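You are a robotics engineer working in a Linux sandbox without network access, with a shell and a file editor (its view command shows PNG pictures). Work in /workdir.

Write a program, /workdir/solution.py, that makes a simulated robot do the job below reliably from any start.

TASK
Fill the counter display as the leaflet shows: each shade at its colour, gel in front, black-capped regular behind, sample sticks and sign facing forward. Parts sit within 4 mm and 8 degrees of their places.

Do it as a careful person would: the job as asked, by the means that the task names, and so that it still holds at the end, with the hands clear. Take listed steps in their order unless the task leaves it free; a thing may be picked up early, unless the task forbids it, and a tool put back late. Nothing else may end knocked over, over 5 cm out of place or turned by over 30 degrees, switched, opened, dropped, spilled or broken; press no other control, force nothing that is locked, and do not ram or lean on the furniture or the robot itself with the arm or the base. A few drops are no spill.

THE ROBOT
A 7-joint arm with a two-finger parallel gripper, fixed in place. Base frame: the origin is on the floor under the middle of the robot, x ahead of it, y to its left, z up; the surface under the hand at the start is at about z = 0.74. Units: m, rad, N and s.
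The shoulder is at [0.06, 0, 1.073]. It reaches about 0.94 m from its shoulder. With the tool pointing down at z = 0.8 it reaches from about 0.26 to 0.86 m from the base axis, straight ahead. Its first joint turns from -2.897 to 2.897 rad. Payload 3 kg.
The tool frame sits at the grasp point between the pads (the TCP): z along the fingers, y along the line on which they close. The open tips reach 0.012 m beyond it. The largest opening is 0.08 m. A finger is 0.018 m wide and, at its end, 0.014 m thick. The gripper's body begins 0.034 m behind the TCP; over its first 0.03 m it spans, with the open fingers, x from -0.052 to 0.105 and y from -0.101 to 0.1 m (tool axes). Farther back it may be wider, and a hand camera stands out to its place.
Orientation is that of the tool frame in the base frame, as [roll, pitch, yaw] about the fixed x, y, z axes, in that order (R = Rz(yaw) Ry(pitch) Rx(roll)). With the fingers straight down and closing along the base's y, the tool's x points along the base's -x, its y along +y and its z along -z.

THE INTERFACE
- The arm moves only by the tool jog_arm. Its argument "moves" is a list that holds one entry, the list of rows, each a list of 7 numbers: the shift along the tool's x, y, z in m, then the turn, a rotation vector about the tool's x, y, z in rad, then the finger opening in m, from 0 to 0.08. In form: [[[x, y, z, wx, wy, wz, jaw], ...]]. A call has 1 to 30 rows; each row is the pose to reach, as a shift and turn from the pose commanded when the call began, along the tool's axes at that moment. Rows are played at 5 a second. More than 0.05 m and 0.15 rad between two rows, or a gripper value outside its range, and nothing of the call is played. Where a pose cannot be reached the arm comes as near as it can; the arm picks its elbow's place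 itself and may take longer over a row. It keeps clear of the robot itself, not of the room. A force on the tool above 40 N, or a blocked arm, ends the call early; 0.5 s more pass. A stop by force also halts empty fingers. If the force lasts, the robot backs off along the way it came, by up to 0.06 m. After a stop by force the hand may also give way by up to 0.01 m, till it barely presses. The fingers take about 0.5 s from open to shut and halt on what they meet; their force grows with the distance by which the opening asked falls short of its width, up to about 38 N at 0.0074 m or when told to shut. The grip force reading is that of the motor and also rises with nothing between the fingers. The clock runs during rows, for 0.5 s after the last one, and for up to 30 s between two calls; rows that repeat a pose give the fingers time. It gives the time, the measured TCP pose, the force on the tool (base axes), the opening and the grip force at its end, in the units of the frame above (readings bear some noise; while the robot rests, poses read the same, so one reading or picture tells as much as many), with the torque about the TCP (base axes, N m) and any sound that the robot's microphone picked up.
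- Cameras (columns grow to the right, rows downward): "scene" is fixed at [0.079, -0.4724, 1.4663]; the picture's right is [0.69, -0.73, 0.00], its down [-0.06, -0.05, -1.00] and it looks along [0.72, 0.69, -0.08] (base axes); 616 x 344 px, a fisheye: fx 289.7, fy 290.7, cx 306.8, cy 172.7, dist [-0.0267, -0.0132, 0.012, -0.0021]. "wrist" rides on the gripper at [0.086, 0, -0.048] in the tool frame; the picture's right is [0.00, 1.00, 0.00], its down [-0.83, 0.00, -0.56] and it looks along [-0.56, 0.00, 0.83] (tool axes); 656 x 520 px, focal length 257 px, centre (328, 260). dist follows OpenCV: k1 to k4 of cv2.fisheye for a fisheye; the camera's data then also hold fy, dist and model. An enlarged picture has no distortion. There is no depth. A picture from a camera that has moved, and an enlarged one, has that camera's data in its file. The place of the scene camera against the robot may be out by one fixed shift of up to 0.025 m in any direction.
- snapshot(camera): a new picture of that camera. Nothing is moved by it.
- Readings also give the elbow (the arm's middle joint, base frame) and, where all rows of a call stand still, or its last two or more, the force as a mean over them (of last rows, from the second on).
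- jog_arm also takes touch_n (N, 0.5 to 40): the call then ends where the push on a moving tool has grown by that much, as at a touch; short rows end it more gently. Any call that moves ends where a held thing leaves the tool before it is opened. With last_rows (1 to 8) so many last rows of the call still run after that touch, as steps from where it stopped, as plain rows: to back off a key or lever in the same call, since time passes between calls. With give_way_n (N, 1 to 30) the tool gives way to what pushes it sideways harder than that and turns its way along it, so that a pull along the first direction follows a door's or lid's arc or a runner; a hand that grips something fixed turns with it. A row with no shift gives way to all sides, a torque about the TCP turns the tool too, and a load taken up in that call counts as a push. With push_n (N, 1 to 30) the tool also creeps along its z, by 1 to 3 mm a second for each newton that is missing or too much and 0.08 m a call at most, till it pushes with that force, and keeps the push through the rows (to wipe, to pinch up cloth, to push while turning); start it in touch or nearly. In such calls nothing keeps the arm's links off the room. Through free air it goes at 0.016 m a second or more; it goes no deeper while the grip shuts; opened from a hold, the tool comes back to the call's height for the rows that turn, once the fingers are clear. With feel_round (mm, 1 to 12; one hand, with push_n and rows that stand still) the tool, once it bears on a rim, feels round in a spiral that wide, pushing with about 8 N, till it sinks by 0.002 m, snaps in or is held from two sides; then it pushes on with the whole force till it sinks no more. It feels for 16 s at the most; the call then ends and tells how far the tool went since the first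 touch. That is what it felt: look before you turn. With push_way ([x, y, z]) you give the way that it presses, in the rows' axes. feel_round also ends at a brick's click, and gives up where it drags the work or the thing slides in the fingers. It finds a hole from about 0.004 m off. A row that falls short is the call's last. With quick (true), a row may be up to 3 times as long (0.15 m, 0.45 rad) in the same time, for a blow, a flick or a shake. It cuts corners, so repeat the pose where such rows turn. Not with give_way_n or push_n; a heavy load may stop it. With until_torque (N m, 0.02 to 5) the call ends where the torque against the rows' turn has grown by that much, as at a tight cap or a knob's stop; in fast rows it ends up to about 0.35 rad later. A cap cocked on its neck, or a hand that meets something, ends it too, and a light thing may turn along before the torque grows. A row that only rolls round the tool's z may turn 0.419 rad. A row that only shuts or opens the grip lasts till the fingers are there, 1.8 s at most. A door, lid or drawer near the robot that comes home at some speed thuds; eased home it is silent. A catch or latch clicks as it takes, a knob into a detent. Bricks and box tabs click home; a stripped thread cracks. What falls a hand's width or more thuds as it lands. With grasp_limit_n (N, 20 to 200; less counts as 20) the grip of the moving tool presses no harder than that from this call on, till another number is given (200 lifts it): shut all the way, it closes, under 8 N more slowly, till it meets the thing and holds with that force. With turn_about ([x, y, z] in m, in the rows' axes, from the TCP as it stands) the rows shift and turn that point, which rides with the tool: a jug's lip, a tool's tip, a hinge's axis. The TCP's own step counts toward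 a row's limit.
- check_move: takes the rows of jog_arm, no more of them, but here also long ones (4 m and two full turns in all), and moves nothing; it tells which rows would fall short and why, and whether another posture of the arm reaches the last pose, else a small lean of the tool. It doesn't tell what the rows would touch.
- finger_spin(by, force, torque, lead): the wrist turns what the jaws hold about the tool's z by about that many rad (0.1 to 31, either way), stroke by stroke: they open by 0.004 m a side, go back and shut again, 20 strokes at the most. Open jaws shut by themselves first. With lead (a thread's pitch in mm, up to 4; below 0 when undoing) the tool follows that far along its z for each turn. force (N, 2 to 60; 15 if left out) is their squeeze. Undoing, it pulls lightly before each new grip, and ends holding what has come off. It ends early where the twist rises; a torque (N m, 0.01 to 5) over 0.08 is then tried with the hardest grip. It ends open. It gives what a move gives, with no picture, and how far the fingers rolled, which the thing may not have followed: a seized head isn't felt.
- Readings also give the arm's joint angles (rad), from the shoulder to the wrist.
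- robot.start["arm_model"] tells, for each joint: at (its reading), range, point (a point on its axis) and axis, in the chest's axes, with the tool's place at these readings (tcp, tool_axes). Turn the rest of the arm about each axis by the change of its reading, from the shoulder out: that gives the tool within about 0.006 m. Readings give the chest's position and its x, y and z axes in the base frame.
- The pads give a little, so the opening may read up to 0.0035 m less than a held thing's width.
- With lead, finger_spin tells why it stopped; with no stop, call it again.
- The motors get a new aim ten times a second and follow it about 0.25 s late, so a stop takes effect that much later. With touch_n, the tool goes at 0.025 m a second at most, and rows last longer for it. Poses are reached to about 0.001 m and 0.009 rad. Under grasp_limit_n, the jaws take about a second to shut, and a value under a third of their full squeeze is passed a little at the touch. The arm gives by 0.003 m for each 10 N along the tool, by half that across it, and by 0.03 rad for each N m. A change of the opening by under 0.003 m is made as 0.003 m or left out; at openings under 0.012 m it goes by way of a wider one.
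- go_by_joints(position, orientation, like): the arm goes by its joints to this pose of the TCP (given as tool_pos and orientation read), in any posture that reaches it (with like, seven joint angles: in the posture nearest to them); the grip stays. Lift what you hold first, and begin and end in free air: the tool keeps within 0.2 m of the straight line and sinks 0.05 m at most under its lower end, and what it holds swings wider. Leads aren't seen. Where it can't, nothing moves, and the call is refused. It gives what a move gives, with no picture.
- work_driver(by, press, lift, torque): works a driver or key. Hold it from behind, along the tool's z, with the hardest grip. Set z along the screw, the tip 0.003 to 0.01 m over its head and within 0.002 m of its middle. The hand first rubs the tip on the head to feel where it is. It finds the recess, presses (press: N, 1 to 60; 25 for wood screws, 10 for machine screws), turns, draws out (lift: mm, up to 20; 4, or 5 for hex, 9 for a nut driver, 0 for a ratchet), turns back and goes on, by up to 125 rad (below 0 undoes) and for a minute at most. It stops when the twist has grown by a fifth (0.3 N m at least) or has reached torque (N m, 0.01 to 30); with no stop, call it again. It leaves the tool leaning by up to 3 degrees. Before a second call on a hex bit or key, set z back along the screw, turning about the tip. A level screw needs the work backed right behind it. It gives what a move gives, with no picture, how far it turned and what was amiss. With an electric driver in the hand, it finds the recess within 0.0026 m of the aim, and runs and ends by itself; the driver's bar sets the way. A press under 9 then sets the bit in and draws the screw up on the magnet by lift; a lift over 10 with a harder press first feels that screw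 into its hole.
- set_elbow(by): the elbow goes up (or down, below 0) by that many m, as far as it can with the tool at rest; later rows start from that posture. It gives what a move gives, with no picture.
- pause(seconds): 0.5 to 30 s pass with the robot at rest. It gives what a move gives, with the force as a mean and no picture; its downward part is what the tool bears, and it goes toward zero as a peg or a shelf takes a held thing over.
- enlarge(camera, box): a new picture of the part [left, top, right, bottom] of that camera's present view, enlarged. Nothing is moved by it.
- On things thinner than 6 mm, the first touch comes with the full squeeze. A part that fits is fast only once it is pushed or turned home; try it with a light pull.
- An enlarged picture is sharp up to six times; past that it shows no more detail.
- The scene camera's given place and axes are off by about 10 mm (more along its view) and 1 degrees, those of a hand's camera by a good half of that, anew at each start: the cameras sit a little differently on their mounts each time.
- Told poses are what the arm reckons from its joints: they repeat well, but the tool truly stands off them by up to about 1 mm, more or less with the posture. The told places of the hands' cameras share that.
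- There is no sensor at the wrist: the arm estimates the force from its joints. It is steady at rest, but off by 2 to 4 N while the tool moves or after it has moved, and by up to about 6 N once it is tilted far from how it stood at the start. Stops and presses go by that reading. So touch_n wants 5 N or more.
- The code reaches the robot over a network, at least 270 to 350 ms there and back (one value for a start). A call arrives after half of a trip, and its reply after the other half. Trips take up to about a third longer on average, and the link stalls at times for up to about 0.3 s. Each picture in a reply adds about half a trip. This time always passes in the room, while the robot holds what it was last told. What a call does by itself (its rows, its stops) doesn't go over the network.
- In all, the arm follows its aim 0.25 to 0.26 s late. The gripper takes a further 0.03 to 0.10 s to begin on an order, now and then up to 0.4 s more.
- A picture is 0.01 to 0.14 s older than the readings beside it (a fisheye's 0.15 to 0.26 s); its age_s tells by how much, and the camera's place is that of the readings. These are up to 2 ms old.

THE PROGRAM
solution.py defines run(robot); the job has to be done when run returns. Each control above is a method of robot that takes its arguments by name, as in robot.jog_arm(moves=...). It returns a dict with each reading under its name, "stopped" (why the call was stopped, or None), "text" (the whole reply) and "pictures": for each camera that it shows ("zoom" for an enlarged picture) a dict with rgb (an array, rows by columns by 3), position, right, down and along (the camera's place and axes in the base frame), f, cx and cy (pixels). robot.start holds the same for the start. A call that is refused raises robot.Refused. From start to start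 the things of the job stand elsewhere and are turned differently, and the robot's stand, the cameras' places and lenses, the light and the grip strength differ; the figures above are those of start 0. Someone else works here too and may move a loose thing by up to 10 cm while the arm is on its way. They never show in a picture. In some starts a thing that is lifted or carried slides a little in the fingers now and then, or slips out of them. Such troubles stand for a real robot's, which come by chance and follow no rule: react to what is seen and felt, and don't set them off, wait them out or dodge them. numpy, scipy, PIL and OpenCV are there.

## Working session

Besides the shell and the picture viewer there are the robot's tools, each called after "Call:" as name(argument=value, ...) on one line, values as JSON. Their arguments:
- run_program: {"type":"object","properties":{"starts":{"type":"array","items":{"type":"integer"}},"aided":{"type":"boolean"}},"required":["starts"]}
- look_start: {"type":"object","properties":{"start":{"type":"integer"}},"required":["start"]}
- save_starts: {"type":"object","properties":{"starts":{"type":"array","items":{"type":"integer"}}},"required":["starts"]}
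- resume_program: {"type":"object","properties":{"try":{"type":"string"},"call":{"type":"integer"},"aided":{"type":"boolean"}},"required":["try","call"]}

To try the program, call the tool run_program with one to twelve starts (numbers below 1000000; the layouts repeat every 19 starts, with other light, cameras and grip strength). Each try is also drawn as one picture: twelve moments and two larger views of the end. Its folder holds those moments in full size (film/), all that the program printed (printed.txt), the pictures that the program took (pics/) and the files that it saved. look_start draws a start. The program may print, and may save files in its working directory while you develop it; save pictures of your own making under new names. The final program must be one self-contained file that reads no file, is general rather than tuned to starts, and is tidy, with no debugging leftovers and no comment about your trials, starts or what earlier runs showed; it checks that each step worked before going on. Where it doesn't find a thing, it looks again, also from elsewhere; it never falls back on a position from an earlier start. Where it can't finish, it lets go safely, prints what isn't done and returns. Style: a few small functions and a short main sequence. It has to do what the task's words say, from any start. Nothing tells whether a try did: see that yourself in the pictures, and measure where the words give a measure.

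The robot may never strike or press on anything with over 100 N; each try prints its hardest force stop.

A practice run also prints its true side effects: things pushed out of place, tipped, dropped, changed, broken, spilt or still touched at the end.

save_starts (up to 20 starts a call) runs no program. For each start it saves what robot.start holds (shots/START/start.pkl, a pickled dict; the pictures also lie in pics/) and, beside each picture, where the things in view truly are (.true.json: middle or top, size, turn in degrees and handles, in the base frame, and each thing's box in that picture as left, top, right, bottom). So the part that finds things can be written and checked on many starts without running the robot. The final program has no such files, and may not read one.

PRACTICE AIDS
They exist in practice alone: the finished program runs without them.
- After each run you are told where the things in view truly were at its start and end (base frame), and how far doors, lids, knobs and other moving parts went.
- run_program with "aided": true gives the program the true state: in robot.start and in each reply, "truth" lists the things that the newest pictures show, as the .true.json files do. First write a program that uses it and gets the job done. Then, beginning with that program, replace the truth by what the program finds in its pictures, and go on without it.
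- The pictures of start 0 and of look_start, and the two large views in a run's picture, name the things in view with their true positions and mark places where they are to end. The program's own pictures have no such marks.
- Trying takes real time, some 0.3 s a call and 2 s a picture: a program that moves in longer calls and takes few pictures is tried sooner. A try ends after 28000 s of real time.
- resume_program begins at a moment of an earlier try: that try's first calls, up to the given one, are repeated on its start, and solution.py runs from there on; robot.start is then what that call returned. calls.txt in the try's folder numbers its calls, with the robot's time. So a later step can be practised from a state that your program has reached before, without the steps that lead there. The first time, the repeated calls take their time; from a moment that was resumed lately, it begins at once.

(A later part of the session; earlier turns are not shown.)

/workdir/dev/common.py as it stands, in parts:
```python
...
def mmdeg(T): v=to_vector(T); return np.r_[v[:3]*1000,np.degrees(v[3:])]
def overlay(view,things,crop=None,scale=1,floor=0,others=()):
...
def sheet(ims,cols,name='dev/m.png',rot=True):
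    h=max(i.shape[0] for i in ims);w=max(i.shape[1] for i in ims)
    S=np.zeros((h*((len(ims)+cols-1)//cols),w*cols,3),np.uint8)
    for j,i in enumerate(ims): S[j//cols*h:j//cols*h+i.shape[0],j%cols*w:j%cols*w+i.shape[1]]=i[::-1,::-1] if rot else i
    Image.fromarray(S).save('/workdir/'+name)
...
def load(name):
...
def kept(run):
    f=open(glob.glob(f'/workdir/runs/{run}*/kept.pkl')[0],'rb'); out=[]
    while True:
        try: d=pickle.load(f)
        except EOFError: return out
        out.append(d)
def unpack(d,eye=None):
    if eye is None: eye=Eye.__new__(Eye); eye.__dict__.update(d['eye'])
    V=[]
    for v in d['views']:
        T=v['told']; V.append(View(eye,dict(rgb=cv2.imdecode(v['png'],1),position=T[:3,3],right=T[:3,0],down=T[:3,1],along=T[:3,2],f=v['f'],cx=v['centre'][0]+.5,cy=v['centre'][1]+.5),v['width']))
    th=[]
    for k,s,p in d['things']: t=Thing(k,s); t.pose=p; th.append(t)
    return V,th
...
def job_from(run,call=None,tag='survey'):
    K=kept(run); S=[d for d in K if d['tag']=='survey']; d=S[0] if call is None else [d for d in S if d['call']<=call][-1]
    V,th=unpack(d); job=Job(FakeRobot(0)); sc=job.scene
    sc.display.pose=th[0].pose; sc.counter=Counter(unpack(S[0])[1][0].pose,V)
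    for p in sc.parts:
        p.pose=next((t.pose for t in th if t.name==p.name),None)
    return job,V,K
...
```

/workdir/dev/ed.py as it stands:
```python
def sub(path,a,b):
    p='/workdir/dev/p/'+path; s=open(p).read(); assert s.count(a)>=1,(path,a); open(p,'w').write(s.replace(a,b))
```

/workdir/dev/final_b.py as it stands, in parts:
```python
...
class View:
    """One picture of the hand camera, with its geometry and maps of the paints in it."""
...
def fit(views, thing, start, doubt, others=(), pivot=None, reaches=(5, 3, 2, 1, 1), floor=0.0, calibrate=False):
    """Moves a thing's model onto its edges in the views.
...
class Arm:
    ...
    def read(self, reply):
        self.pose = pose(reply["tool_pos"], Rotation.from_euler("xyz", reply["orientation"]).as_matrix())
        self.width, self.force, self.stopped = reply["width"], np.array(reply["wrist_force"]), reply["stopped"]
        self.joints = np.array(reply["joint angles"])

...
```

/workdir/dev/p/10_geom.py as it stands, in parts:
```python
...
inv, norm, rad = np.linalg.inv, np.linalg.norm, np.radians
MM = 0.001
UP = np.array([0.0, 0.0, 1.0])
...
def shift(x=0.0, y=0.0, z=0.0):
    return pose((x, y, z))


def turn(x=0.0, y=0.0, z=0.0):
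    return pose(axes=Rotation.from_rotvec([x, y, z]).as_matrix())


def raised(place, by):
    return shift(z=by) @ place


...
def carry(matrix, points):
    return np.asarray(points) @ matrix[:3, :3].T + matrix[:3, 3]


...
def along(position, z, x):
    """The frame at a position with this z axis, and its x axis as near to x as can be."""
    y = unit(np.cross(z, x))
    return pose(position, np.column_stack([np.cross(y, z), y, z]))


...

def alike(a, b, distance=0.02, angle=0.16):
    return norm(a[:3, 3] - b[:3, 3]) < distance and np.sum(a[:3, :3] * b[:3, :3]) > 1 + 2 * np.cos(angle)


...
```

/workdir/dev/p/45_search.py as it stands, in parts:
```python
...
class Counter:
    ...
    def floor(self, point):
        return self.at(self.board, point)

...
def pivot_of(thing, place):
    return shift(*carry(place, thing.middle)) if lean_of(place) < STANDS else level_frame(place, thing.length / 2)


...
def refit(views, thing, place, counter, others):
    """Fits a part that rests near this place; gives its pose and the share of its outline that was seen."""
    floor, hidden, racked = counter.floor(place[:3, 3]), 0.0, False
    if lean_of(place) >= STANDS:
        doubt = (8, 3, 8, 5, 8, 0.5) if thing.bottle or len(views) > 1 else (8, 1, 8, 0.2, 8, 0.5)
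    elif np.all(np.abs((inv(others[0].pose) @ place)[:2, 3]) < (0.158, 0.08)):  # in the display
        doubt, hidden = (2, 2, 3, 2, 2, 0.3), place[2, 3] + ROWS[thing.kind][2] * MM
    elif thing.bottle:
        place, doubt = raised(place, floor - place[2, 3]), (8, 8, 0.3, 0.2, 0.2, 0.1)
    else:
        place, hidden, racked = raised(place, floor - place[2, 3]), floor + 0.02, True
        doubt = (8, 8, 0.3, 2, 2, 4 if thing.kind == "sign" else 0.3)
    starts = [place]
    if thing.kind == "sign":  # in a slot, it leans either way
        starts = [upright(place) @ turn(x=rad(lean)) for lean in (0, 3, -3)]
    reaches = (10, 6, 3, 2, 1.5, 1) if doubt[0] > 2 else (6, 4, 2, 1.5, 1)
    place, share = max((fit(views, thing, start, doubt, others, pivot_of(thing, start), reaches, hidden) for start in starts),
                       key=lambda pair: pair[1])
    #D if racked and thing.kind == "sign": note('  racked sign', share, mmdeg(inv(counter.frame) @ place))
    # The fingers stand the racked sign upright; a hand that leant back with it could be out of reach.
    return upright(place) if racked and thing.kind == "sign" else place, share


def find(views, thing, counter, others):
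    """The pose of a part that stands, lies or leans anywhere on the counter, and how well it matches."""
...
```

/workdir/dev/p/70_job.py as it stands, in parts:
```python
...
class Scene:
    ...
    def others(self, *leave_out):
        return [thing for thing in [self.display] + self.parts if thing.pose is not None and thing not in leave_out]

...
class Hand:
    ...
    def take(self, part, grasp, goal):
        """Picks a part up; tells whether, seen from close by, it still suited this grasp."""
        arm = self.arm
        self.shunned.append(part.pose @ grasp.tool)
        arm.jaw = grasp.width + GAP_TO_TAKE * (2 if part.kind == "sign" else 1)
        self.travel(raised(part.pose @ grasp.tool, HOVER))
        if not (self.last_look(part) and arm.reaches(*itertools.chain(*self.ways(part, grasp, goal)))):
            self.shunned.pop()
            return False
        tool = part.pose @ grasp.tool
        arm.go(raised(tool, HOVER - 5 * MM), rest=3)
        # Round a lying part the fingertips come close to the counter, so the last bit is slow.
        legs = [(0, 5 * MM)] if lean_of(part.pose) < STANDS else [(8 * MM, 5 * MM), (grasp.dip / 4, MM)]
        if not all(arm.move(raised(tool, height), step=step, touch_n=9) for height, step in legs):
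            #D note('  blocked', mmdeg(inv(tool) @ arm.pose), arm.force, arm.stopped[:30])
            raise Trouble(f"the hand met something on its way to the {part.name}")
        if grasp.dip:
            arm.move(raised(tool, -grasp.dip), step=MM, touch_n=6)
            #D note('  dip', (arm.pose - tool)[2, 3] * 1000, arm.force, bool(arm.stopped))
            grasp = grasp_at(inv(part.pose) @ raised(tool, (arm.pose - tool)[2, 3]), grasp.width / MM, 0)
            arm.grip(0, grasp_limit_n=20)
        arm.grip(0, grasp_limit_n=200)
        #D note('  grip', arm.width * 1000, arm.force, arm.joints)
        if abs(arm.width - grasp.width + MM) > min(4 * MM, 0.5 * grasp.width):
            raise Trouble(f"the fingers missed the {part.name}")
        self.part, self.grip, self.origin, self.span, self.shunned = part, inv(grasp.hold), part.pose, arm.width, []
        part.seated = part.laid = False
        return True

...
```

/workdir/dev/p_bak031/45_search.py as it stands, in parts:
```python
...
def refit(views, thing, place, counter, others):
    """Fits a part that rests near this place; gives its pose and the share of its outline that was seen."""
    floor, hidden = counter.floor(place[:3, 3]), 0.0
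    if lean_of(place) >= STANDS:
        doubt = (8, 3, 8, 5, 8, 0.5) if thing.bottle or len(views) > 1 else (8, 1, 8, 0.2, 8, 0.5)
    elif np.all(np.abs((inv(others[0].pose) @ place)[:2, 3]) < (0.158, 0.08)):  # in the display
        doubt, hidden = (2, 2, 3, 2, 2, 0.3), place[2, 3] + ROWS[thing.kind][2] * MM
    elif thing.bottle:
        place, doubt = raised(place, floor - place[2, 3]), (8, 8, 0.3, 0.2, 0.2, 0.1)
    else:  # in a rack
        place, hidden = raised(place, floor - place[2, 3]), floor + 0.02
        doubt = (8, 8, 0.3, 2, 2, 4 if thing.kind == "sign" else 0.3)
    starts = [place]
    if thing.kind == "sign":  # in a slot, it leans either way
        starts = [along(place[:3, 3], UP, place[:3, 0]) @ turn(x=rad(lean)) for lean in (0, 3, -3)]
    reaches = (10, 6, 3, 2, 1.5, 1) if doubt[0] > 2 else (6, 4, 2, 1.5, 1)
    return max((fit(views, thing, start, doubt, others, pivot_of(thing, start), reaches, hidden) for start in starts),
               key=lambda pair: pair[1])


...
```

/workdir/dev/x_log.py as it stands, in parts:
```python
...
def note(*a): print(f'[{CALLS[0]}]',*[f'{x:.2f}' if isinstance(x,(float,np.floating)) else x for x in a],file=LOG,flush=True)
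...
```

Call:
run_program(starts=[269,248,242,282], aided=true)

```text
start 269: the program ran to its end; ended at 197 s after 78 calls; force stops 0; side effects: none; picture: runs/035_start269/film.png
truly, at the start (base frame, m): stepped counter display middle [0.541, 0.413, 0.774], turned -45.0 degrees; pink gel tester middle [0.608, 0.136, 0.779], turned -62.0 degrees; pink regular tester middle [0.442, 0.605, 0.79], turned -45.0 degrees; pink sample stick middle [0.803, 0.353, 0.798], turned -45.0 degrees; orange gel tester middle [0.729, 0.11, 0.779], turned 3.0 degrees; orange regular tester middle [0.296, 0.682, 0.754], turned 9.0 degrees; orange sample stick middle [0.48, 0.675, 0.798], turned -45.0 degrees; yellow gel tester middle [0.305, 0.403, 0.779], turned -94.0 degrees; yellow regular tester middle [0.67, 0.081, 0.782], turned -96.0 degrees; yellow sample stick middle [0.833, 0.322, 0.798], turned -45.0 degrees; green gel tester middle [0.418, 0.667, 0.787], turned 84.0 degrees; green regular tester middle [0.776, 0.27, 0.79], turned -62.0 degrees; green sample stick middle [0.511, 0.645, 0.798], turned -45.0 degrees; blue gel tester middle [0.396, 0.559, 0.787], turned -62.0 degrees; blue regular tester middle [0.732, 0.315, 0.79], turned -28.0 degrees; blue sample stick middle [0.45, 0.706, 0.798], turned -45.0 degrees
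truly, at the end (base frame, m): stepped counter display middle [0.541, 0.413, 0.774], turned -45.0 degrees; pink regular tester middle [0.442, 0.605, 0.79], turned -45.0 degrees; pink sample stick middle [0.486, 0.515, 0.834], turned -45.0 degrees; orange gel tester middle [0.729, 0.11, 0.779], turned 3.0 degrees; orange regular tester middle [0.296, 0.682, 0.754], turned 9.0 degrees; orange sample stick middle [0.517, 0.484, 0.834], turned -45.0 degrees; yellow gel tester middle [0.305, 0.403, 0.779], turned -94.0 degrees; yellow sample stick middle [0.832, 0.322, 0.798], turned -45.0 degrees; green gel tester middle [0.418, 0.667, 0.787], turned 84.0 degrees; green regular tester middle [0.776, 0.27, 0.79], turned -62.0 degrees; green sample stick middle [0.51, 0.644, 0.798], turned -45.0 degrees; blue gel tester middle [0.396, 0.559, 0.787], turned -62.0 degrees; blue regular tester middle [0.732, 0.315, 0.79], turned -28.0 degrees; blue sample stick middle [0.449, 0.705, 0.798], turned -45.0 degrees; purple gel tester middle [0.241, 0.635, 0.755], turned -131.0 degrees; purple regular tester middle [0.841, 0.149, 0.782], turned 109.0 degrees

start 248: the program ran to its end; ended at 187 s after 73 calls; force stops 0; side effects: none; picture: runs/035_start248/film.png
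truly, at the start (base frame, m): stepped counter display middle [0.611, 0.343, 0.774], turned -45.0 degrees; pink gel tester middle [0.665, 0.119, 0.779], turned 77.0 degrees; pink regular tester middle [0.513, 0.534, 0.79], turned -45.0 degrees; pink sample stick middle [0.873, 0.282, 0.798], turned -45.0 degrees; orange gel tester middle [0.769, 0.116, 0.787], turned 130.0 degrees; orange regular tester middle [0.422, 0.532, 0.79], turned -11.0 degrees; orange sample stick middle [0.551, 0.605, 0.798], turned -45.0 degrees; yellow gel tester middle [0.353, 0.318, 0.779], turned -139.0 degrees; yellow regular tester middle [0.718, -0.008, 0.782], turned 66.0 degrees; yellow sample stick middle [0.904, 0.252, 0.798], turned -45.0 degrees; green gel tester middle [0.468, 0.578, 0.787], turned -79.0 degrees; green regular tester middle [0.864, 0.19, 0.79], turned 121.0 degrees; green sample stick middle [0.581, 0.574, 0.798], turned -45.0 degrees; blue gel tester middle [0.429, 0.432, 0.787], turned -151.0 degrees; blue regular tester middle [0.803, 0.244, 0.79], turned -28.0 degrees; purple gel tester middle [0.376, 0.486, 0.787], turned -28.0 degrees
truly, at the end (base frame, m): stepped counter display middle [0.611, 0.343, 0.774], turned -45.0 degrees; pink regular tester middle [0.513, 0.534, 0.79], turned -45.0 degrees; pink sample stick middle [0.557, 0.444, 0.834], turned -45.0 degrees; orange regular tester middle [0.422, 0.533, 0.79], turned -11.0 degrees; orange sample stick middle [0.588, 0.413, 0.834], turned -45.0 degrees; yellow sample stick middle [0.903, 0.251, 0.798], turned -45.0 degrees; green gel tester middle [0.468, 0.578, 0.787], turned -79.0 degrees; green sample stick middle [0.581, 0.574, 0.798], turned -45.0 degrees; blue gel tester middle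 [0.429, 0.432, 0.787], turned -151.0 degrees; blue regular tester middle [0.803, 0.244, 0.79], turned -28.0 degrees; blue sample stick middle [0.52, 0.634, 0.798], turned -45.0 degrees; purple gel tester middle [0.376, 0.487, 0.787], turned -28.0 degrees; green header sign middle [0.659, 0.391, 0.854], turned -45.0 degrees; tester parts board middle [0.64, 0.371, 0.752], turned -45.0 degrees; leaflet middle [0.575, 0.799, 0.873], turned -45.0 degrees

start 242: the program ran to its end; ended at 205 s after 91 calls; force stops 0; side effects: none; picture: runs/035_start242/film.png
truly, at the start (base frame, m): stepped counter display middle [0.24, 0.624, 0.774], turned 0.0 degrees; pink gel tester middle [0.433, 0.532, 0.787], turned -81.0 degrees; pink regular tester middle [0.035, 0.69, 0.79], turned 0.0 degrees; pink sample stick middle [0.468, 0.767, 0.798], turned 0.0 degrees; orange gel tester middle [0.608, 0.56, 0.779], turned 131.0 degrees; orange regular tester middle [-0.028, 0.625, 0.79], turned 34.0 degrees; yellow gel tester middle [0.029, 0.529, 0.787], turned -159.0 degrees; yellow regular tester middle [0.558, 0.481, 0.782], turned 30.0 degrees; yellow sample stick middle [0.511, 0.767, 0.798], turned 0.0 degrees; green gel tester middle [-0.043, 0.692, 0.787], turned -148.0 degrees; green regular tester middle [0.604, 0.688, 0.756], turned -89.0 degrees; blue gel tester middle [0.079, 0.452, 0.755], turned 5.0 degrees; blue regular tester middle [0.445, 0.69, 0.79], turned 17.0 degrees; purple gel tester middle [0.031, 0.59, 0.787], turned -18.0 degrees; purple regular tester middle [0.477, 0.445, 0.782], turned 44.0 degrees; purple sample stick middle [0.425, 0.767, 0.798], turned 0.0 degrees
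truly, at the end (base frame, m): stepped counter display middle [0.24, 0.624, 0.774], turned 0.0 degrees; pink gel tester middle [0.433, 0.532, 0.787], turned -81.0 degrees; pink regular tester middle [0.035, 0.69, 0.79], turned 0.0 degrees; pink sample stick middle [0.131, 0.658, 0.834], turned 0.0 degrees; orange gel tester middle [0.608, 0.56, 0.779], turned 131.0 degrees; orange regular tester middle [-0.028, 0.625, 0.79], turned 34.0 degrees; orange sample stick middle [0.175, 0.658, 0.834], turned 0.0 degrees; yellow regular tester middle [0.558, 0.481, 0.782], turned 30.0 degrees; yellow sample stick middle [0.511, 0.766, 0.798], turned 0.0 degrees; green gel tester middle [-0.043, 0.692, 0.787], turned -148.0 degrees; green regular tester middle [0.604, 0.688, 0.756], turned -89.0 degrees; green sample stick middle [0.055, 0.766, 0.798], turned 0.0 degrees; blue gel tester middle [0.079, 0.452, 0.755], turned 5.0 degrees; blue regular tester middle [0.445, 0.69, 0.79], turned 17.0 degrees; blue sample stick middle [-0.031, 0.766, 0.798], turned 0.0 degrees; purple gel tester middle [0.031, 0.59, 0.787], turned -18.0 degrees

start 282: the program ran to its end; ended at 177 s after 77 calls; force stops 0; side effects: none; picture: runs/035_start282/film.png
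truly, at the start (base frame, m): stepped counter display middle [0.24, 0.624, 0.774], turned 0.0 degrees; pink gel tester middle [0.46, 0.406, 0.779], turned -12.0 degrees; pink regular tester middle [0.035, 0.69, 0.79], turned 0.0 degrees; pink sample stick middle [0.468, 0.767, 0.798], turned 0.0 degrees; orange gel tester middle [0.499, 0.532, 0.787], turned -3.0 degrees; orange regular tester middle [-0.052, 0.608, 0.79], turned 94.0 degrees; orange sample stick middle [0.012, 0.767, 0.798], turned 0.0 degrees; yellow gel tester middle [0.047, 0.588, 0.787], turned -154.0 degrees; yellow regular tester middle [0.535, 0.408, 0.782], turned -98.0 degrees; yellow sample stick middle [0.511, 0.767, 0.798], turned 0.0 degrees; green gel tester middle [-0.028, 0.69, 0.787], turned -34.0 degrees; green regular tester middle [0.508, 0.69, 0.79], turned -17.0 degrees; green sample stick middle [0.055, 0.767, 0.798], turned 0.0 degrees; blue gel tester middle [-0.023, 0.539, 0.787], turned 28.0 degrees; blue regular tester middle [0.445, 0.69, 0.79], turned 17.0 degrees; blue sample stick middle [-0.031, 0.767, 0.798], turned 0.0 degrees
truly, at the end (base frame, m): stepped counter display middle [0.24, 0.624, 0.774], turned 0.0 degrees; pink gel tester middle [0.46, 0.406, 0.779], turned -12.0 degrees; pink regular tester middle [0.035, 0.69, 0.79], turned 0.0 degrees; pink sample stick middle [0.13, 0.658, 0.834], turned 0.0 degrees; orange gel tester middle [0.499, 0.532, 0.787], turned -3.0 degrees; orange sample stick middle [0.175, 0.658, 0.834], turned 0.0 degrees; yellow gel tester middle [0.047, 0.588, 0.787], turned -154.0 degrees; yellow regular tester middle [0.535, 0.408, 0.782], turned -98.0 degrees; yellow sample stick middle [0.511, 0.766, 0.798], turned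 0.0 degrees; green gel tester middle [-0.028, 0.69, 0.787], turned -34.0 degrees; green regular tester middle [0.508, 0.69, 0.79], turned -17.0 degrees; green sample stick middle [0.055, 0.766, 0.798], turned 0.0 degrees; blue regular tester middle [0.445, 0.69, 0.79], turned 17.0 degrees; blue sample stick middle [-0.031, 0.766, 0.798], turned 0.0 degrees; purple regular tester middle [0.436, 0.631, 0.79], turned 104.0 degrees; purple sample stick middle [0.425, 0.766, 0.798], turned 0.0 degrees
```

```bash
cd /workdir; cp dev/final_b.py solution.py; for d in runs/035_*; do echo == $d; sed -n '1,/RESULT sign/p' $d/log.txt | grep -v "found\|stage" | cut -c1-150; grep "RESULT\|short\|TROUBLE" $d/log.txt | cut -c1-200; done
```

```text
== runs/035_start242
[19] display [239.97 625.28 740.79  -0.     0.02  -0.03] 0.89 eye [-3.1  -1.03 10.32  0.14 -0.33 -0.78] from [-5.97 -2.11 10.26]
[19]   display 0.89 [-0.01 -0.   -0.  ]
[19]   racked sign 0.41 [-16.2  158.05   7.92   2.35  -0.58  -0.67]
[19]   racked sign 0.42 [-35.75 157.37   7.83   2.04   0.17   0.1 ]
[19]   racked sign 0.19 [-119.66  140.93    8.06   -3.09    2.87   13.97]
[19]   racked sign 0.79 [ -0.14 153.8    7.78   0.6   -0.    -0.04]
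[19] sign 0.63 take (-75 154 134 h-90 t0>-83) leave (-75 67 170 h-90 t0>-89)
[22]   racked sign 0.98 [ -0.7  152.26   7.95  -0.06   0.56  -0.06]
[22]   look 0.98 [-0.55 -1.53  0.17  0.    0.   -0.02]
[26]   grip 2.90 [0.9 0.1 2.3] [ 1.53  1.04 -0.18  0.95  0.17  1.17  1.38]
[29]   held 0.73 [-1.58  0.45 -0.22 -0.03 -0.03  0.82]
[29]   display 0.94 [ 0.19 -0.34 -0.91]
[31]   try end [-0.27  0.01 -3.16  0.03  0.08  0.01] [0.7 0.6 1.3]
[40]   seat sign True 0.99 [-0.88  0.9   0.42] [ 0.48 -0.26 -0.02]
[40] RESULT sign True
[40] RESULT sign True
[60] RESULT pink stick True
[91] RESULT orange stick True
[91] RESULT sign True
== runs/035_start248
[18] display [612.11 342.41 740.28  -0.01  -0.01 -44.97] 0.89 eye [ 0.8   0.84  2.86 -0.06 -0.46  0.58] from [-0.45  0.88  3.2 ]
[18]   display 0.89 [ 0.   -0.01  0.  ]
[18]   racked sign 0.78 [ -0.04 153.11   7.73   0.12   0.08   0.07]
[18] sign 0.94 take (-75 153 134 h-90 t0>45) leave (-75 67 170 h-90 t0>-132)
[21]   racked sign 0.94 [  0.6  152.53   8.09  -0.05  -0.07  -0.07]
[21]   look 0.94 [ 0.64 -0.58  0.36  0.    0.   -0.14]
[25]   grip 3.00 [ 0.3 -0.7 -0.2] [ 0.83  1.07 -0.27  0.92  0.25  1.18  1.39]
[28]   held 0.94 [-0.14 -0.46  0.33 -0.04  0.6  -0.23]
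[28]   display 0.93 [ 0.03  0.1  -0.19]
[30]   try end [-0.78  0.1  -3.32 -0.03 -0.14  0.18] [-1.5  1.  -0.3]
[39]   seat sign True 0.98 [-0.71  0.36 -0.12] [ 0.34  0.01 -0.04]
[39] RESULT sign True
[39] RESULT sign True
[56] RESULT pink stick True
[73] RESULT orange stick True
[73] RESULT sign True
== runs/035_start269
[18] display [539.92 413.09 740.75  -0.04   0.01 -45.03] 0.87 eye [-8.13 -4.54 -0.97  0.31 -0.38  0.25] from [-9.6  -6.4  -0.96]
[18]   display 0.87 [ 0.   -0.04 -0.02]
[18]   racked sign 0.19 [-168.64  137.35    8.41    2.1     3.13   22.16]
[18]   racked sign 0.16 [-124.72  140.07    8.37   -3.3     1.42    6.83]
[18]   racked sign 0.75 [ -0.05 154.19   8.05   0.71  -0.01   0.04]
[18] sign 1.12 take (75 154 134 h90 t10>-89) leave (75 67 170 h90 t10>-90)
[22]   racked sign 0.83 [  0.2  152.54   8.28   0.05  -0.17   0.02]
[22]   look 0.83 [ 0.25 -1.65  0.23  0.    0.   -0.02]
[26]   grip 3.10 [ 0.4 -0.9  0.1] [ 0.58  1.06  0.16  0.92 -0.34  1.16 -1.56]
[29]   held 0.70 [-0.05  0.08  0.91  0.07  0.26  0.06]
[29]   display 0.91 [-0.29 -0.17 -0.13]
[31]   try end [ 0.2  -0.08 -2.99  0.06 -0.03  0.15] [ 1.4 -1.1  0.4]
[41]   seat sign True 0.98 [0.04 1.03 0.3 ] [ 0.86  0.09 -0.08]
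[41] RESULT sign True
[41] RESULT sign True
[58] RESULT pink stick True
[78] RESULT orange stick True
[78] RESULT sign True
== runs/035_start282
[19] display [240.34 625.08 740.01  -0.06  -0.04   0.03] 0.86 eye [ 2.8  -3.56 -1.02 -0.2   0.23 -0.2 ] from [ 3.55 -2.54 -0.77]
[19]   display 0.85 [ 0.01 -0.05 -0.03]
[19]   racked sign 0.77 [ -0.16 154.     8.17   0.61   0.05  -0.03]
[19] sign 0.62 take (-75 154 134 h-90 t0>23) leave (-75 68 170 h-90 t0>93)
[22]   racked sign 0.53 [  1.2  150.43   8.39  -0.97  -0.44  -0.81]
[22]   look 0.53 [ 1.36 -3.56  0.24  0.    0.   -0.78]
[26]   grip 3.00 [ 0.  -0.7  0.7] [ 1.4   1.02  0.06  0.98 -0.06  1.14  1.46]
[29]   held 0.75 [-0.01  0.33  0.27 -0.24  0.88  0.17]
[29]   display 0.90 [ 0.03 -0.23  0.22]
[31]   try end [-0.13 -0.19 -3.1   0.14 -0.1  -0.18] [-0.4 -0.4  0.1]
[40]   seat sign True 0.99 [-0.36  1.25 -0.32] [0.59 0.07 0.04]
[40] RESULT sign True
[40] RESULT sign True
[60] RESULT pink stick True
[77] RESULT orange stick True
[77] RESULT sign True
```

```bash
cd /workdir/dev; cat > t62.py <<'E'
exec(open('/workdir/dev/common.py').read())
job,V,K=job_from('035_start269'); sc=job.scene; F=sc.counter.frame
d=[d for d in K if d['tag']=='look'][0]; (v0,),th=unpack(d)
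j=json.load(open('/workdir/runs/031_start269/pics/029_zoom.json')); j['rgb']=np.array(Image.open('/workdir/runs/031_start269/pics/029_zoom.png').convert('RGB'))
v=View(v0.eye,{k:np.array(x) if isinstance(x,list) else x for k,x in j.items()},0.015)
ims=[]
for vv,name in ((v,'failed'),(v0,'rerun')):
  for y in (152.5,154.2):
    for lean in (0,3,-3):
        st=F@shift(0,y*MM,8*MM)@turn(x=rad(lean))
        p,s=fit([vv],sc.sign,st,(8,8,0.3,2,2,4),sc.others(sc.sign),pivot_of(sc.sign,st),(10,6,3,2,1.5,1),0.768)
        print(name,y,lean,round(s,2),mmdeg(inv(F)@p))
for P in (F@shift(0,.1525,.008),F@shift(0,.148,.008)@turn(x=rad(-2.2))):
    sc.sign.pose=P; ims.append(overlay(v,[sc.sign],scale=2,floor=0.768)[100:1000,400:850])
sheet(ims,2)
E
python t62.py
```

```text
failed 152.5 0 0.86 [ -1.09 152.29   8.01  -0.06   0.13   0.03]
failed 152.5 3 0.85 [ -1.23 152.32   7.93  -0.05   0.16   0.02]
failed 152.5 -3 0.55 [  2.81 148.79   7.98  -2.3    1.04   1.07]
failed 154.2 0 0.51 [  2.93 148.95   8.07  -2.22   0.99   1.04]
failed 154.2 3 0.41 [ -2.19 156.01   7.96   2.07   0.01  -0.92]
failed 154.2 -3 0.55 [  2.85 148.8    7.98  -2.3    1.05   1.06]
rerun 152.5 0 0.82 [  0.12 152.54   8.     0.06  -0.18   0.02]
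rerun 152.5 3 0.42 [ -2.89 152.96   7.94   1.16  -1.08  -0.25]
rerun 152.5 -3 0.61 [ -9.42 148.57   7.99  -2.85  -0.29   1.58]
rerun 154.2 0 0.46 [  1.58 148.54   8.09  -2.87  -0.27   1.12]
rerun 154.2 3 0.48 [ -3.24 152.72   7.94   0.98  -1.44  -0.3 ]
rerun 154.2 -3 0.6 [ -8.93 148.46   7.98  -2.9   -0.06   1.59]
```

View /workdir/dev/m.png

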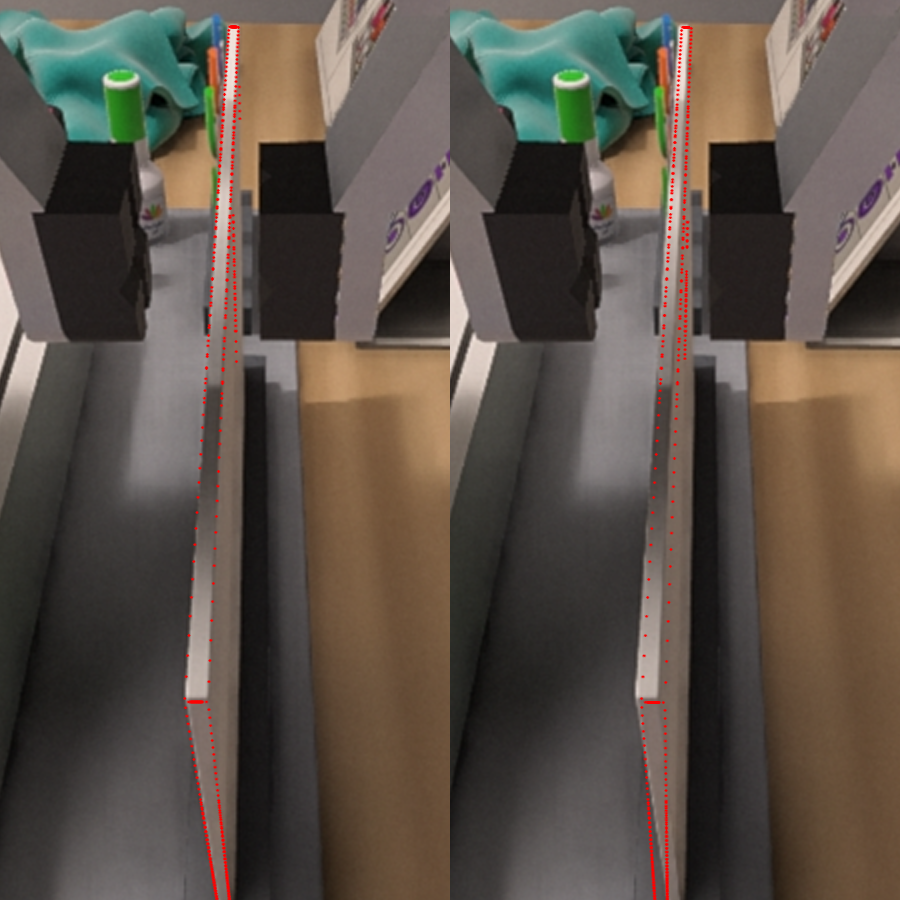

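```bash
cd /workdir/dev; cp p_bak031/10_geom.py p_bak031/45_search.py p/; cat > /tmp/e.py <<'E'
exec(open('/workdir/dev/ed.py').read())
sub('10_geom.py','''def alike(a, b,''','''def leaning(matrix, angle, height):
    """The pose turned, about a point this high on it, till it leans to the front by this angle."""
    return along(carry(matrix, UP * height), UP, matrix[:3, 0]) @ turn(x=angle) @ shift(z=-height)


def alike(a, b,''')
sub('45_search.py','''    floor, hidden = counter.floor(place[:3, 3]), 0.0
''','''    floor, hidden, sure = counter.floor(place[:3, 3]), 0.0, 0.0  # sure is the height at which the place is best known
''')
sub('45_search.py','''    else:  # in a rack
        place, hidden = raised(place, floor - place[2, 3]), floor + 0.02
''','''    else:  # in a rack
        place, hidden, sure = raised(place, floor - place[2, 3]), floor + 0.02, thing.length
''')
sub('45_search.py','''        starts = [along(place[:3, 3], UP, place[:3, 0]) @ turn(x=rad(lean)) for lean in (0, 3, -3)]
''','''        starts = [leaning(place, rad(lean), sure) for lean in (0, 3, -3)]
''')
sub('45_search.py','''    return max((fit(views, thing, start, doubt, others, pivot_of(thing, start), reaches, hidden) for start in starts),
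               key=lambda pair: pair[1])
''','''    place, share = max((fit(views, thing, start, doubt, others, pivot_of(thing, start), reaches, hidden) for start in starts),
                       key=lambda pair: pair[1])
    #D if sure and thing.kind == "sign": note('  racked sign', share, mmdeg(inv(counter.frame) @ place))
    if sure and thing.kind == "sign":  # it is taken upright: a hand that leant back with it could be out of reach
        place = leaning(place, 0, sure)
    return place, share
''')
sub('70_job.py',"GAP_TO_TAKE * (2 if part.kind == \"sign\" else 1)","GAP_TO_TAKE")
E
python /tmp/e.py; cat > t63.py <<'E'
exec(open('/workdir/dev/common.py').read())
for d in sorted(glob.glob('/workdir/runs/*/kept.pkl')):
    r=d.split('/')[-2]
    if not r[:3] in ('018','019','020','021','022','024','028','029','035'): continue
    try: job,V,K=job_from(r)
    except Exception as e: continue
    sc=job.scene; F=inv(sc.counter.frame)
    L=[d for d in K if d['tag']=='look' and d['things'][0][0]=='sign']
    if not L: continue
    sc.sign.pose=None
    p,m=find(V,sc.sign,sc.counter,sc.others(sc.sign)); (v,),_=unpack(L[0])
    q,s=refit([v],sc.sign,p,sc.counter,sc.others(sc.sign))
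    print(r,round(m,2),mmdeg(F@p)[[0,1,2,5]],round(s,2),mmdeg(F@q)[[0,1,2,4,5]],'old',mmdeg(F@L[0]['place'])[[0,1,3]],flush=True)
    if r=='035_start269':
        j=json.load(open('/workdir/runs/031_start269/pics/029_zoom.json')); j['rgb']=np.array(Image.open('/workdir/runs/031_start269/pics/029_zoom.png').convert('RGB'))
        v=View(v.eye,{k:np.array(x) if isinstance(x,list) else x for k,x in j.items()},0.015)
        q,s=refit([v],sc.sign,p,sc.counter,sc.others(sc.sign)); print('   failed picture',s,mmdeg(F@q))
E
timeout 560 python t63.py
```

```text
018_start52 0.62 [ -0.45 152.46   8.59  -0.24] 0.85 [ -0.37 152.17   8.66   0.03  -0.04] old [ -0.06 152.57   0.35]
018_start66 0.71 [ -0.2  152.75   8.02   0.07] 0.98 [ -0.32 151.83   8.15   0.06   0.08] old [ -0.02 152.28   0.22]
019_start52 0.64 [ -0.18 152.49   8.48  -0.05] 0.8 [  0.41 152.44   8.63   0.03  -0.04] old [  1.01 152.92   0.37]
020_start100 0.71 [ -0.07 152.76   8.14   0.02] 0.89 [ -0.51 152.25   8.4    0.02  -0.02] old [  0.08 152.38   0.18]
020_start102 0.73 [ -0.11 152.66   7.75   0.06] 0.96 [  0.51 151.83   7.88   0.08   0.09] old [  1.37 152.35   0.16]
020_start106 0.7 [ -0.08 151.92   8.39  -0.03] 0.88 [ -0.05 152.21   8.37  -0.07  -0.02] old [  0.91 152.48   0.23]
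021_start103 0.72 [  0.11 152.56   7.89   0.01] 0.84 [  0.82 152.92   8.11  -0.02  -0.02] old [  3.27 152.05  -0.34]
021_start107 0.66 [  0.12 152.72   8.38   0.12] 0.99 [ -0.23 152.46   8.65   0.02  -0.02] old [ -1.11 152.43   0.17]
021_start109 0.72 [  0.09 152.7    8.12   0.07] 0.84 [  0.32 152.87   8.34   0.    -0.02] old [  2.07 150.56  -1.49]
022_start201 0.67 [ -0.13 152.06   8.31  -0.03] 0.81 [  0.   152.     8.44  -0.03  -0.03] old [  0.54 152.32   0.25]
022_start204 0.72 [ -0.11 153.08   7.99  -0.01] 0.95 [  0.22 152.7    8.49   0.03  -0.08] old [  1.4  152.26  -0.05]
022_start206 0.71 [  0.04 153.15   7.84   0.12] 0.97 [  0.68 153.06   8.4    0.02   0.  ] old [  1.61 152.77   0.01]
022_start210 0.75 [  0.13 152.74   7.76   0.11] 0.95 [  0.76 152.95   8.25  -0.03  -0.01] old [  1.66 152.54  -0.13]
024_start240 0.64 [ -0.16 152.78   8.33  -0.08] 0.86 [ -0.09 152.6    8.68   0.01   0.02] old [ -0.4  152.56   0.17]
028_start211 0.69 [ -0.11 152.37   8.33   0.02] 0.97 [  0.29 152.96   8.54  -0.02   0.03] old [ -0.07 152.73   0.09]
028_start223 0.75 [  0.13 152.93   8.11   0.01] 0.89 [  0.23 153.41   8.57  -0.12  -0.02] old [  1.9  153.02   0.04]
029_start211 0.7 [ -0.08 152.57   8.12   0.02] 0.97 [  0.19 152.36   8.51   0.02   0.05] old [  0.03 152.24   0.13]
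029_start223 0.72 [ -0.05 153.01   8.34  -0.09] 0.93 [  0.5  153.07   8.73  -0.09  -0.06] old [  2.48 152.62   0.03]
035_start242 0.74 [ -0.03 152.26   7.87  -0.03] 0.98 [  0.74 152.41   7.94  -0.03  -0.06] old [ -0.7  152.26   0.  ]
035_start248 0.73 [  0.13 152.85   7.73   0.07] 0.94 [  0.38 152.68   8.09   0.02  -0.07] old [  0.6  152.53   0.02]
035_start269 0.72 [ -0.1  152.59   8.16   0.04] 0.83 [ -0.09 152.68   8.37   0.01   0.04] old [  0.2  152.54   0.11]
   failed picture 0.8621621621621621 [ -0.43 152.74   8.39   0.11   0.01   0.04]
035_start282 0.71 [ -0.21 152.83   8.19  -0.03] 0.54 [ -0.08 153.27   8.46   0.06  -0.85] old [  1.2  150.43   0.14]
```

```bash
cd /workdir/dev; cat > t64.py <<'E'
exec(open('/workdir/dev/common.py').read())
job,V,K=job_from('035_start282'); sc=job.scene; F=sc.counter.frame
d=[d for d in K if d['tag']=='look'][0]; (v,),th=unpack(d); ims=[]
for y in (151.5,152,152.5,153,153.5):
    st=F@shift(0,y*MM,8*MM); out=[]
    for reaches in ((10,6,3,2,1.5,1),(4,3,2,1.5,1),(3,2,1)):
        p,s=fit([v],sc.sign,st,(8,8,0.3,2,2,4),sc.others(sc.sign),pivot_of(sc.sign,st),reaches,0.768); out+=[round(s,2),mmdeg(inv(F)@p)[[1,3,5]]]
    print(y,*out)
p,s=refit([v],sc.sign,F@shift(0,.1528,.008),sc.counter,sc.others(sc.sign))
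for P in (F@shift(0,.1525,.008),p):
    sc.sign.pose=P; ims.append(overlay(v,[sc.sign],scale=2,floor=0.768)[100:1000,450:900])
ims.append(cv2.resize(v.raw,None,fx=2,fy=2,interpolation=cv2.INTER_CUBIC)[100:1000,450:900])
sheet(ims,3)
E
python t64.py; sed -n 1,60p p/40_find.py; grep -n "^def fit" -A62 p/30_view.py
```

```text
151.5 0.53 [150.42  -0.98  -0.81] 0.86 [152.2    0.16   0.05] 0.86 [152.2    0.16   0.05]
152 0.53 [150.42  -0.98  -0.81] 0.86 [152.2    0.16   0.05] 0.86 [152.2    0.16   0.05]
152.5 0.53 [150.43  -0.97  -0.81] 0.86 [152.2    0.16   0.05] 0.86 [152.2    0.16   0.05]
153 0.53 [150.43  -0.97  -0.81] 0.86 [152.2    0.16   0.05] 0.86 [152.2    0.16   0.05]
153.5 0.53 [150.43  -0.97  -0.81] 0.53 [150.43  -0.97  -0.81] 0.56 [152.52  -0.85   0.12]

# ---------------------------------------------------------------- searching pictures

def ring_centres(view):
    """Likely places of the coloured rings in a view, taken to lie halfway up the display."""
    steps = np.arange(-0.6, 0.6, 2 * MM)
    grid = np.stack(np.meshgrid(steps, steps, [0]), -1)[:, :, 0] + [*view.origin()[:2], COUNTER_Z + 0.039]
    spots = view.pixels(grid)
    radius = 2 * np.hypot(*np.mgrid[-13:14, -13:14])
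    ring, hole = np.abs(radius - 19.4) < 2.5, (radius < 14) | (np.abs(radius - 25) < 1)
    found = []
    for shade in SHADES:
        flat = view.at(view.paint(shade) * view.free, spots)
        match = cv2.filter2D(flat, -1, ring / ring.sum() - 2.0 * hole / hole.sum())
        peaks = (match > 0.15) & (match == cv2.dilate(match, np.ones((15, 15))))
        found += [(shade, centre) for centre in grid[peaks][np.argsort(-match[peaks])[:3]]]
    return found


def display_likeness(view, place):
    """How many of the display's rings and bars show their colour if it stands in this place."""
    total = 0.0
    for piece in display_shape()[1:]:
        middle = piece.points.mean(0)
        points = middle + (piece.points - middle) * (0.92 if len(piece.points) > 4 else 0.5)
        spots = view.pixels(carry(place, points))
        total += np.mean(view.at(view.paint(piece.paint), spots) * view.at(view.free, spots))
    return total


def spot_display(view, display):
    """The display's rough pose in a view, or None."""
    guesses, origin = [], view.origin()
    for (a, p), (b, q) in itertools.combinations(ring_centres(view), 2):
        apart = (COLUMN[b] - COLUMN[a]) * MM
        if apart and abs(norm(q - p) - apart) < 0.004 + 0.06 * apart:
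            for y, z, _ in (ROWS["gel"], ROWS["regular"]):
                centre = origin + (p - origin) * (COUNTER_Z + z * MM - origin[2]) / (p[2] - origin[2])
                guesses.append(along(centre, UP, q - p) @ shift(-COLUMN[a] * MM, -y * MM, -z * MM))
    guesses.sort(key=lambda guess: -display_likeness(view, guess))
    fits = [fit([view], display, guess, (8, 8, 4, 0.3, 0.3, 3))[0] for guess in guesses[:3]]
    best = max(fits, key=lambda place: display_likeness(view, place), default=None)
    return best if best is not None and display_likeness(view, best) > 4 else None


def colour_cast(views, display):
    """The gains that make the display's top white."""
    points = carry(display.pose, [(x * MM, y * MM, 0.06) for x in range(-150, 151, 10) for y in (52, 58, 75)])
    rgb = np.vstack([np.column_stack([view.at(view.raw[..., c] * view.free, view.pixels(points)) for c in range(3)])
                     for view in views]).astype(np.float32)
    rgb = rgb[(rgb.min(1) > 60) & (rgb.max(1) < 245)]
    return np.median(rgb.mean(1, keepdims=True) / rgb, axis=0) if len(rgb) > 10 else np.ones(3, np.float32)

133:def fit(views, thing, start, doubt, others=(), pivot=None, reaches=(5, 3, 2, 1, 1), floor=0.0, calibrate=False):
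134-    """Moves a thing's model onto its edges in the views.
135-
136-    doubt tells how far (mm, degrees) it may be from start along and about the pivot's axes.
137-    Gives its pose and the share of its outline that has an edge under it.  With calibrate, the
138-    camera's error on its mount is solved for too.
139-    """
140-    pivot, eye = start if pivot is None else pivot, views[0].eye
141-    sigma = np.r_[np.array(doubt[:3]) * MM, rad(doubt[3:])]
142-    x, behind = np.zeros(6), inv(pivot) @ start
143-    if calibrate:
144-        x, sigma = np.r_[x, to_vector(eye.error)], np.r_[sigma, [6 * MM] * 3, [0.012] * 3]
145-
146-    def place(x):
147-        return pivot @ from_vector(x[:6]) @ behind
148-
149-    def misses(x):
150-        where, error = place(x), from_vector(x[6:]) if calibrate else None
151-        return np.concatenate([np.sum((view.pixels(carry(where, points), error) - edges) * normals, 1)
152-                               for view, points, normals, edges in found])
153-
154-    for reach in reaches:
155-        found, trust, grain = [], [], []
156-        for view in views:
157-            scale = view.f * MM / norm(carry(place(x), thing.pieces[0].points.mean(0)) - view.origin())
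158-            rows = []
159-            for paint, points, normals in outline_points(view, thing, place(x), others, floor):
160-                spots = view.pixels(carry(place(x), points))
161-                offsets, clear = find_edges(view, paint, spots, normals, max(reach * scale, 2), 6 * scale)
162-                rows.append((points, normals, spots + normals * offsets[:, None]))
163-                trust.append(clear)
164-                grain.append(np.full(len(clear), 0.4 + 0.2 * reach * scale))
165-            if rows:
166-                found.append((view, *map(np.vstack, zip(*rows))))
167-        if not found:
168-            return start, 0.0
169-        trust, grain = np.concatenate(trust), np.concatenate(grain)
170-        miss, origin = misses(x), x.copy()
171-        slopes = np.column_stack([(misses(x + 1e-5 * e) - miss) / 1e-5 for e in np.eye(len(x))])
172-        for k in range(8):
173-            left = (miss + slopes @ (x - origin)) / grain
174-            weight = trust / (1 + (left / max(1, 3 - k)) ** 2) ** 2 / (3 * grain) ** 2
175-            stiffness = slopes.T @ (slopes * weight[:, None]) + np.diag(sigma ** -2.0)
176-            x = x - np.linalg.solve(stiffness, slopes.T @ (weight * left * grain) + x / sigma ** 2)
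177-        if calibrate:
178-            eye.error = from_vector(x[6:])
179-    return place(x), np.sum((trust > 0.25) * (np.abs(left) < 1.7)) / (len(trust) + 5)
180-
```

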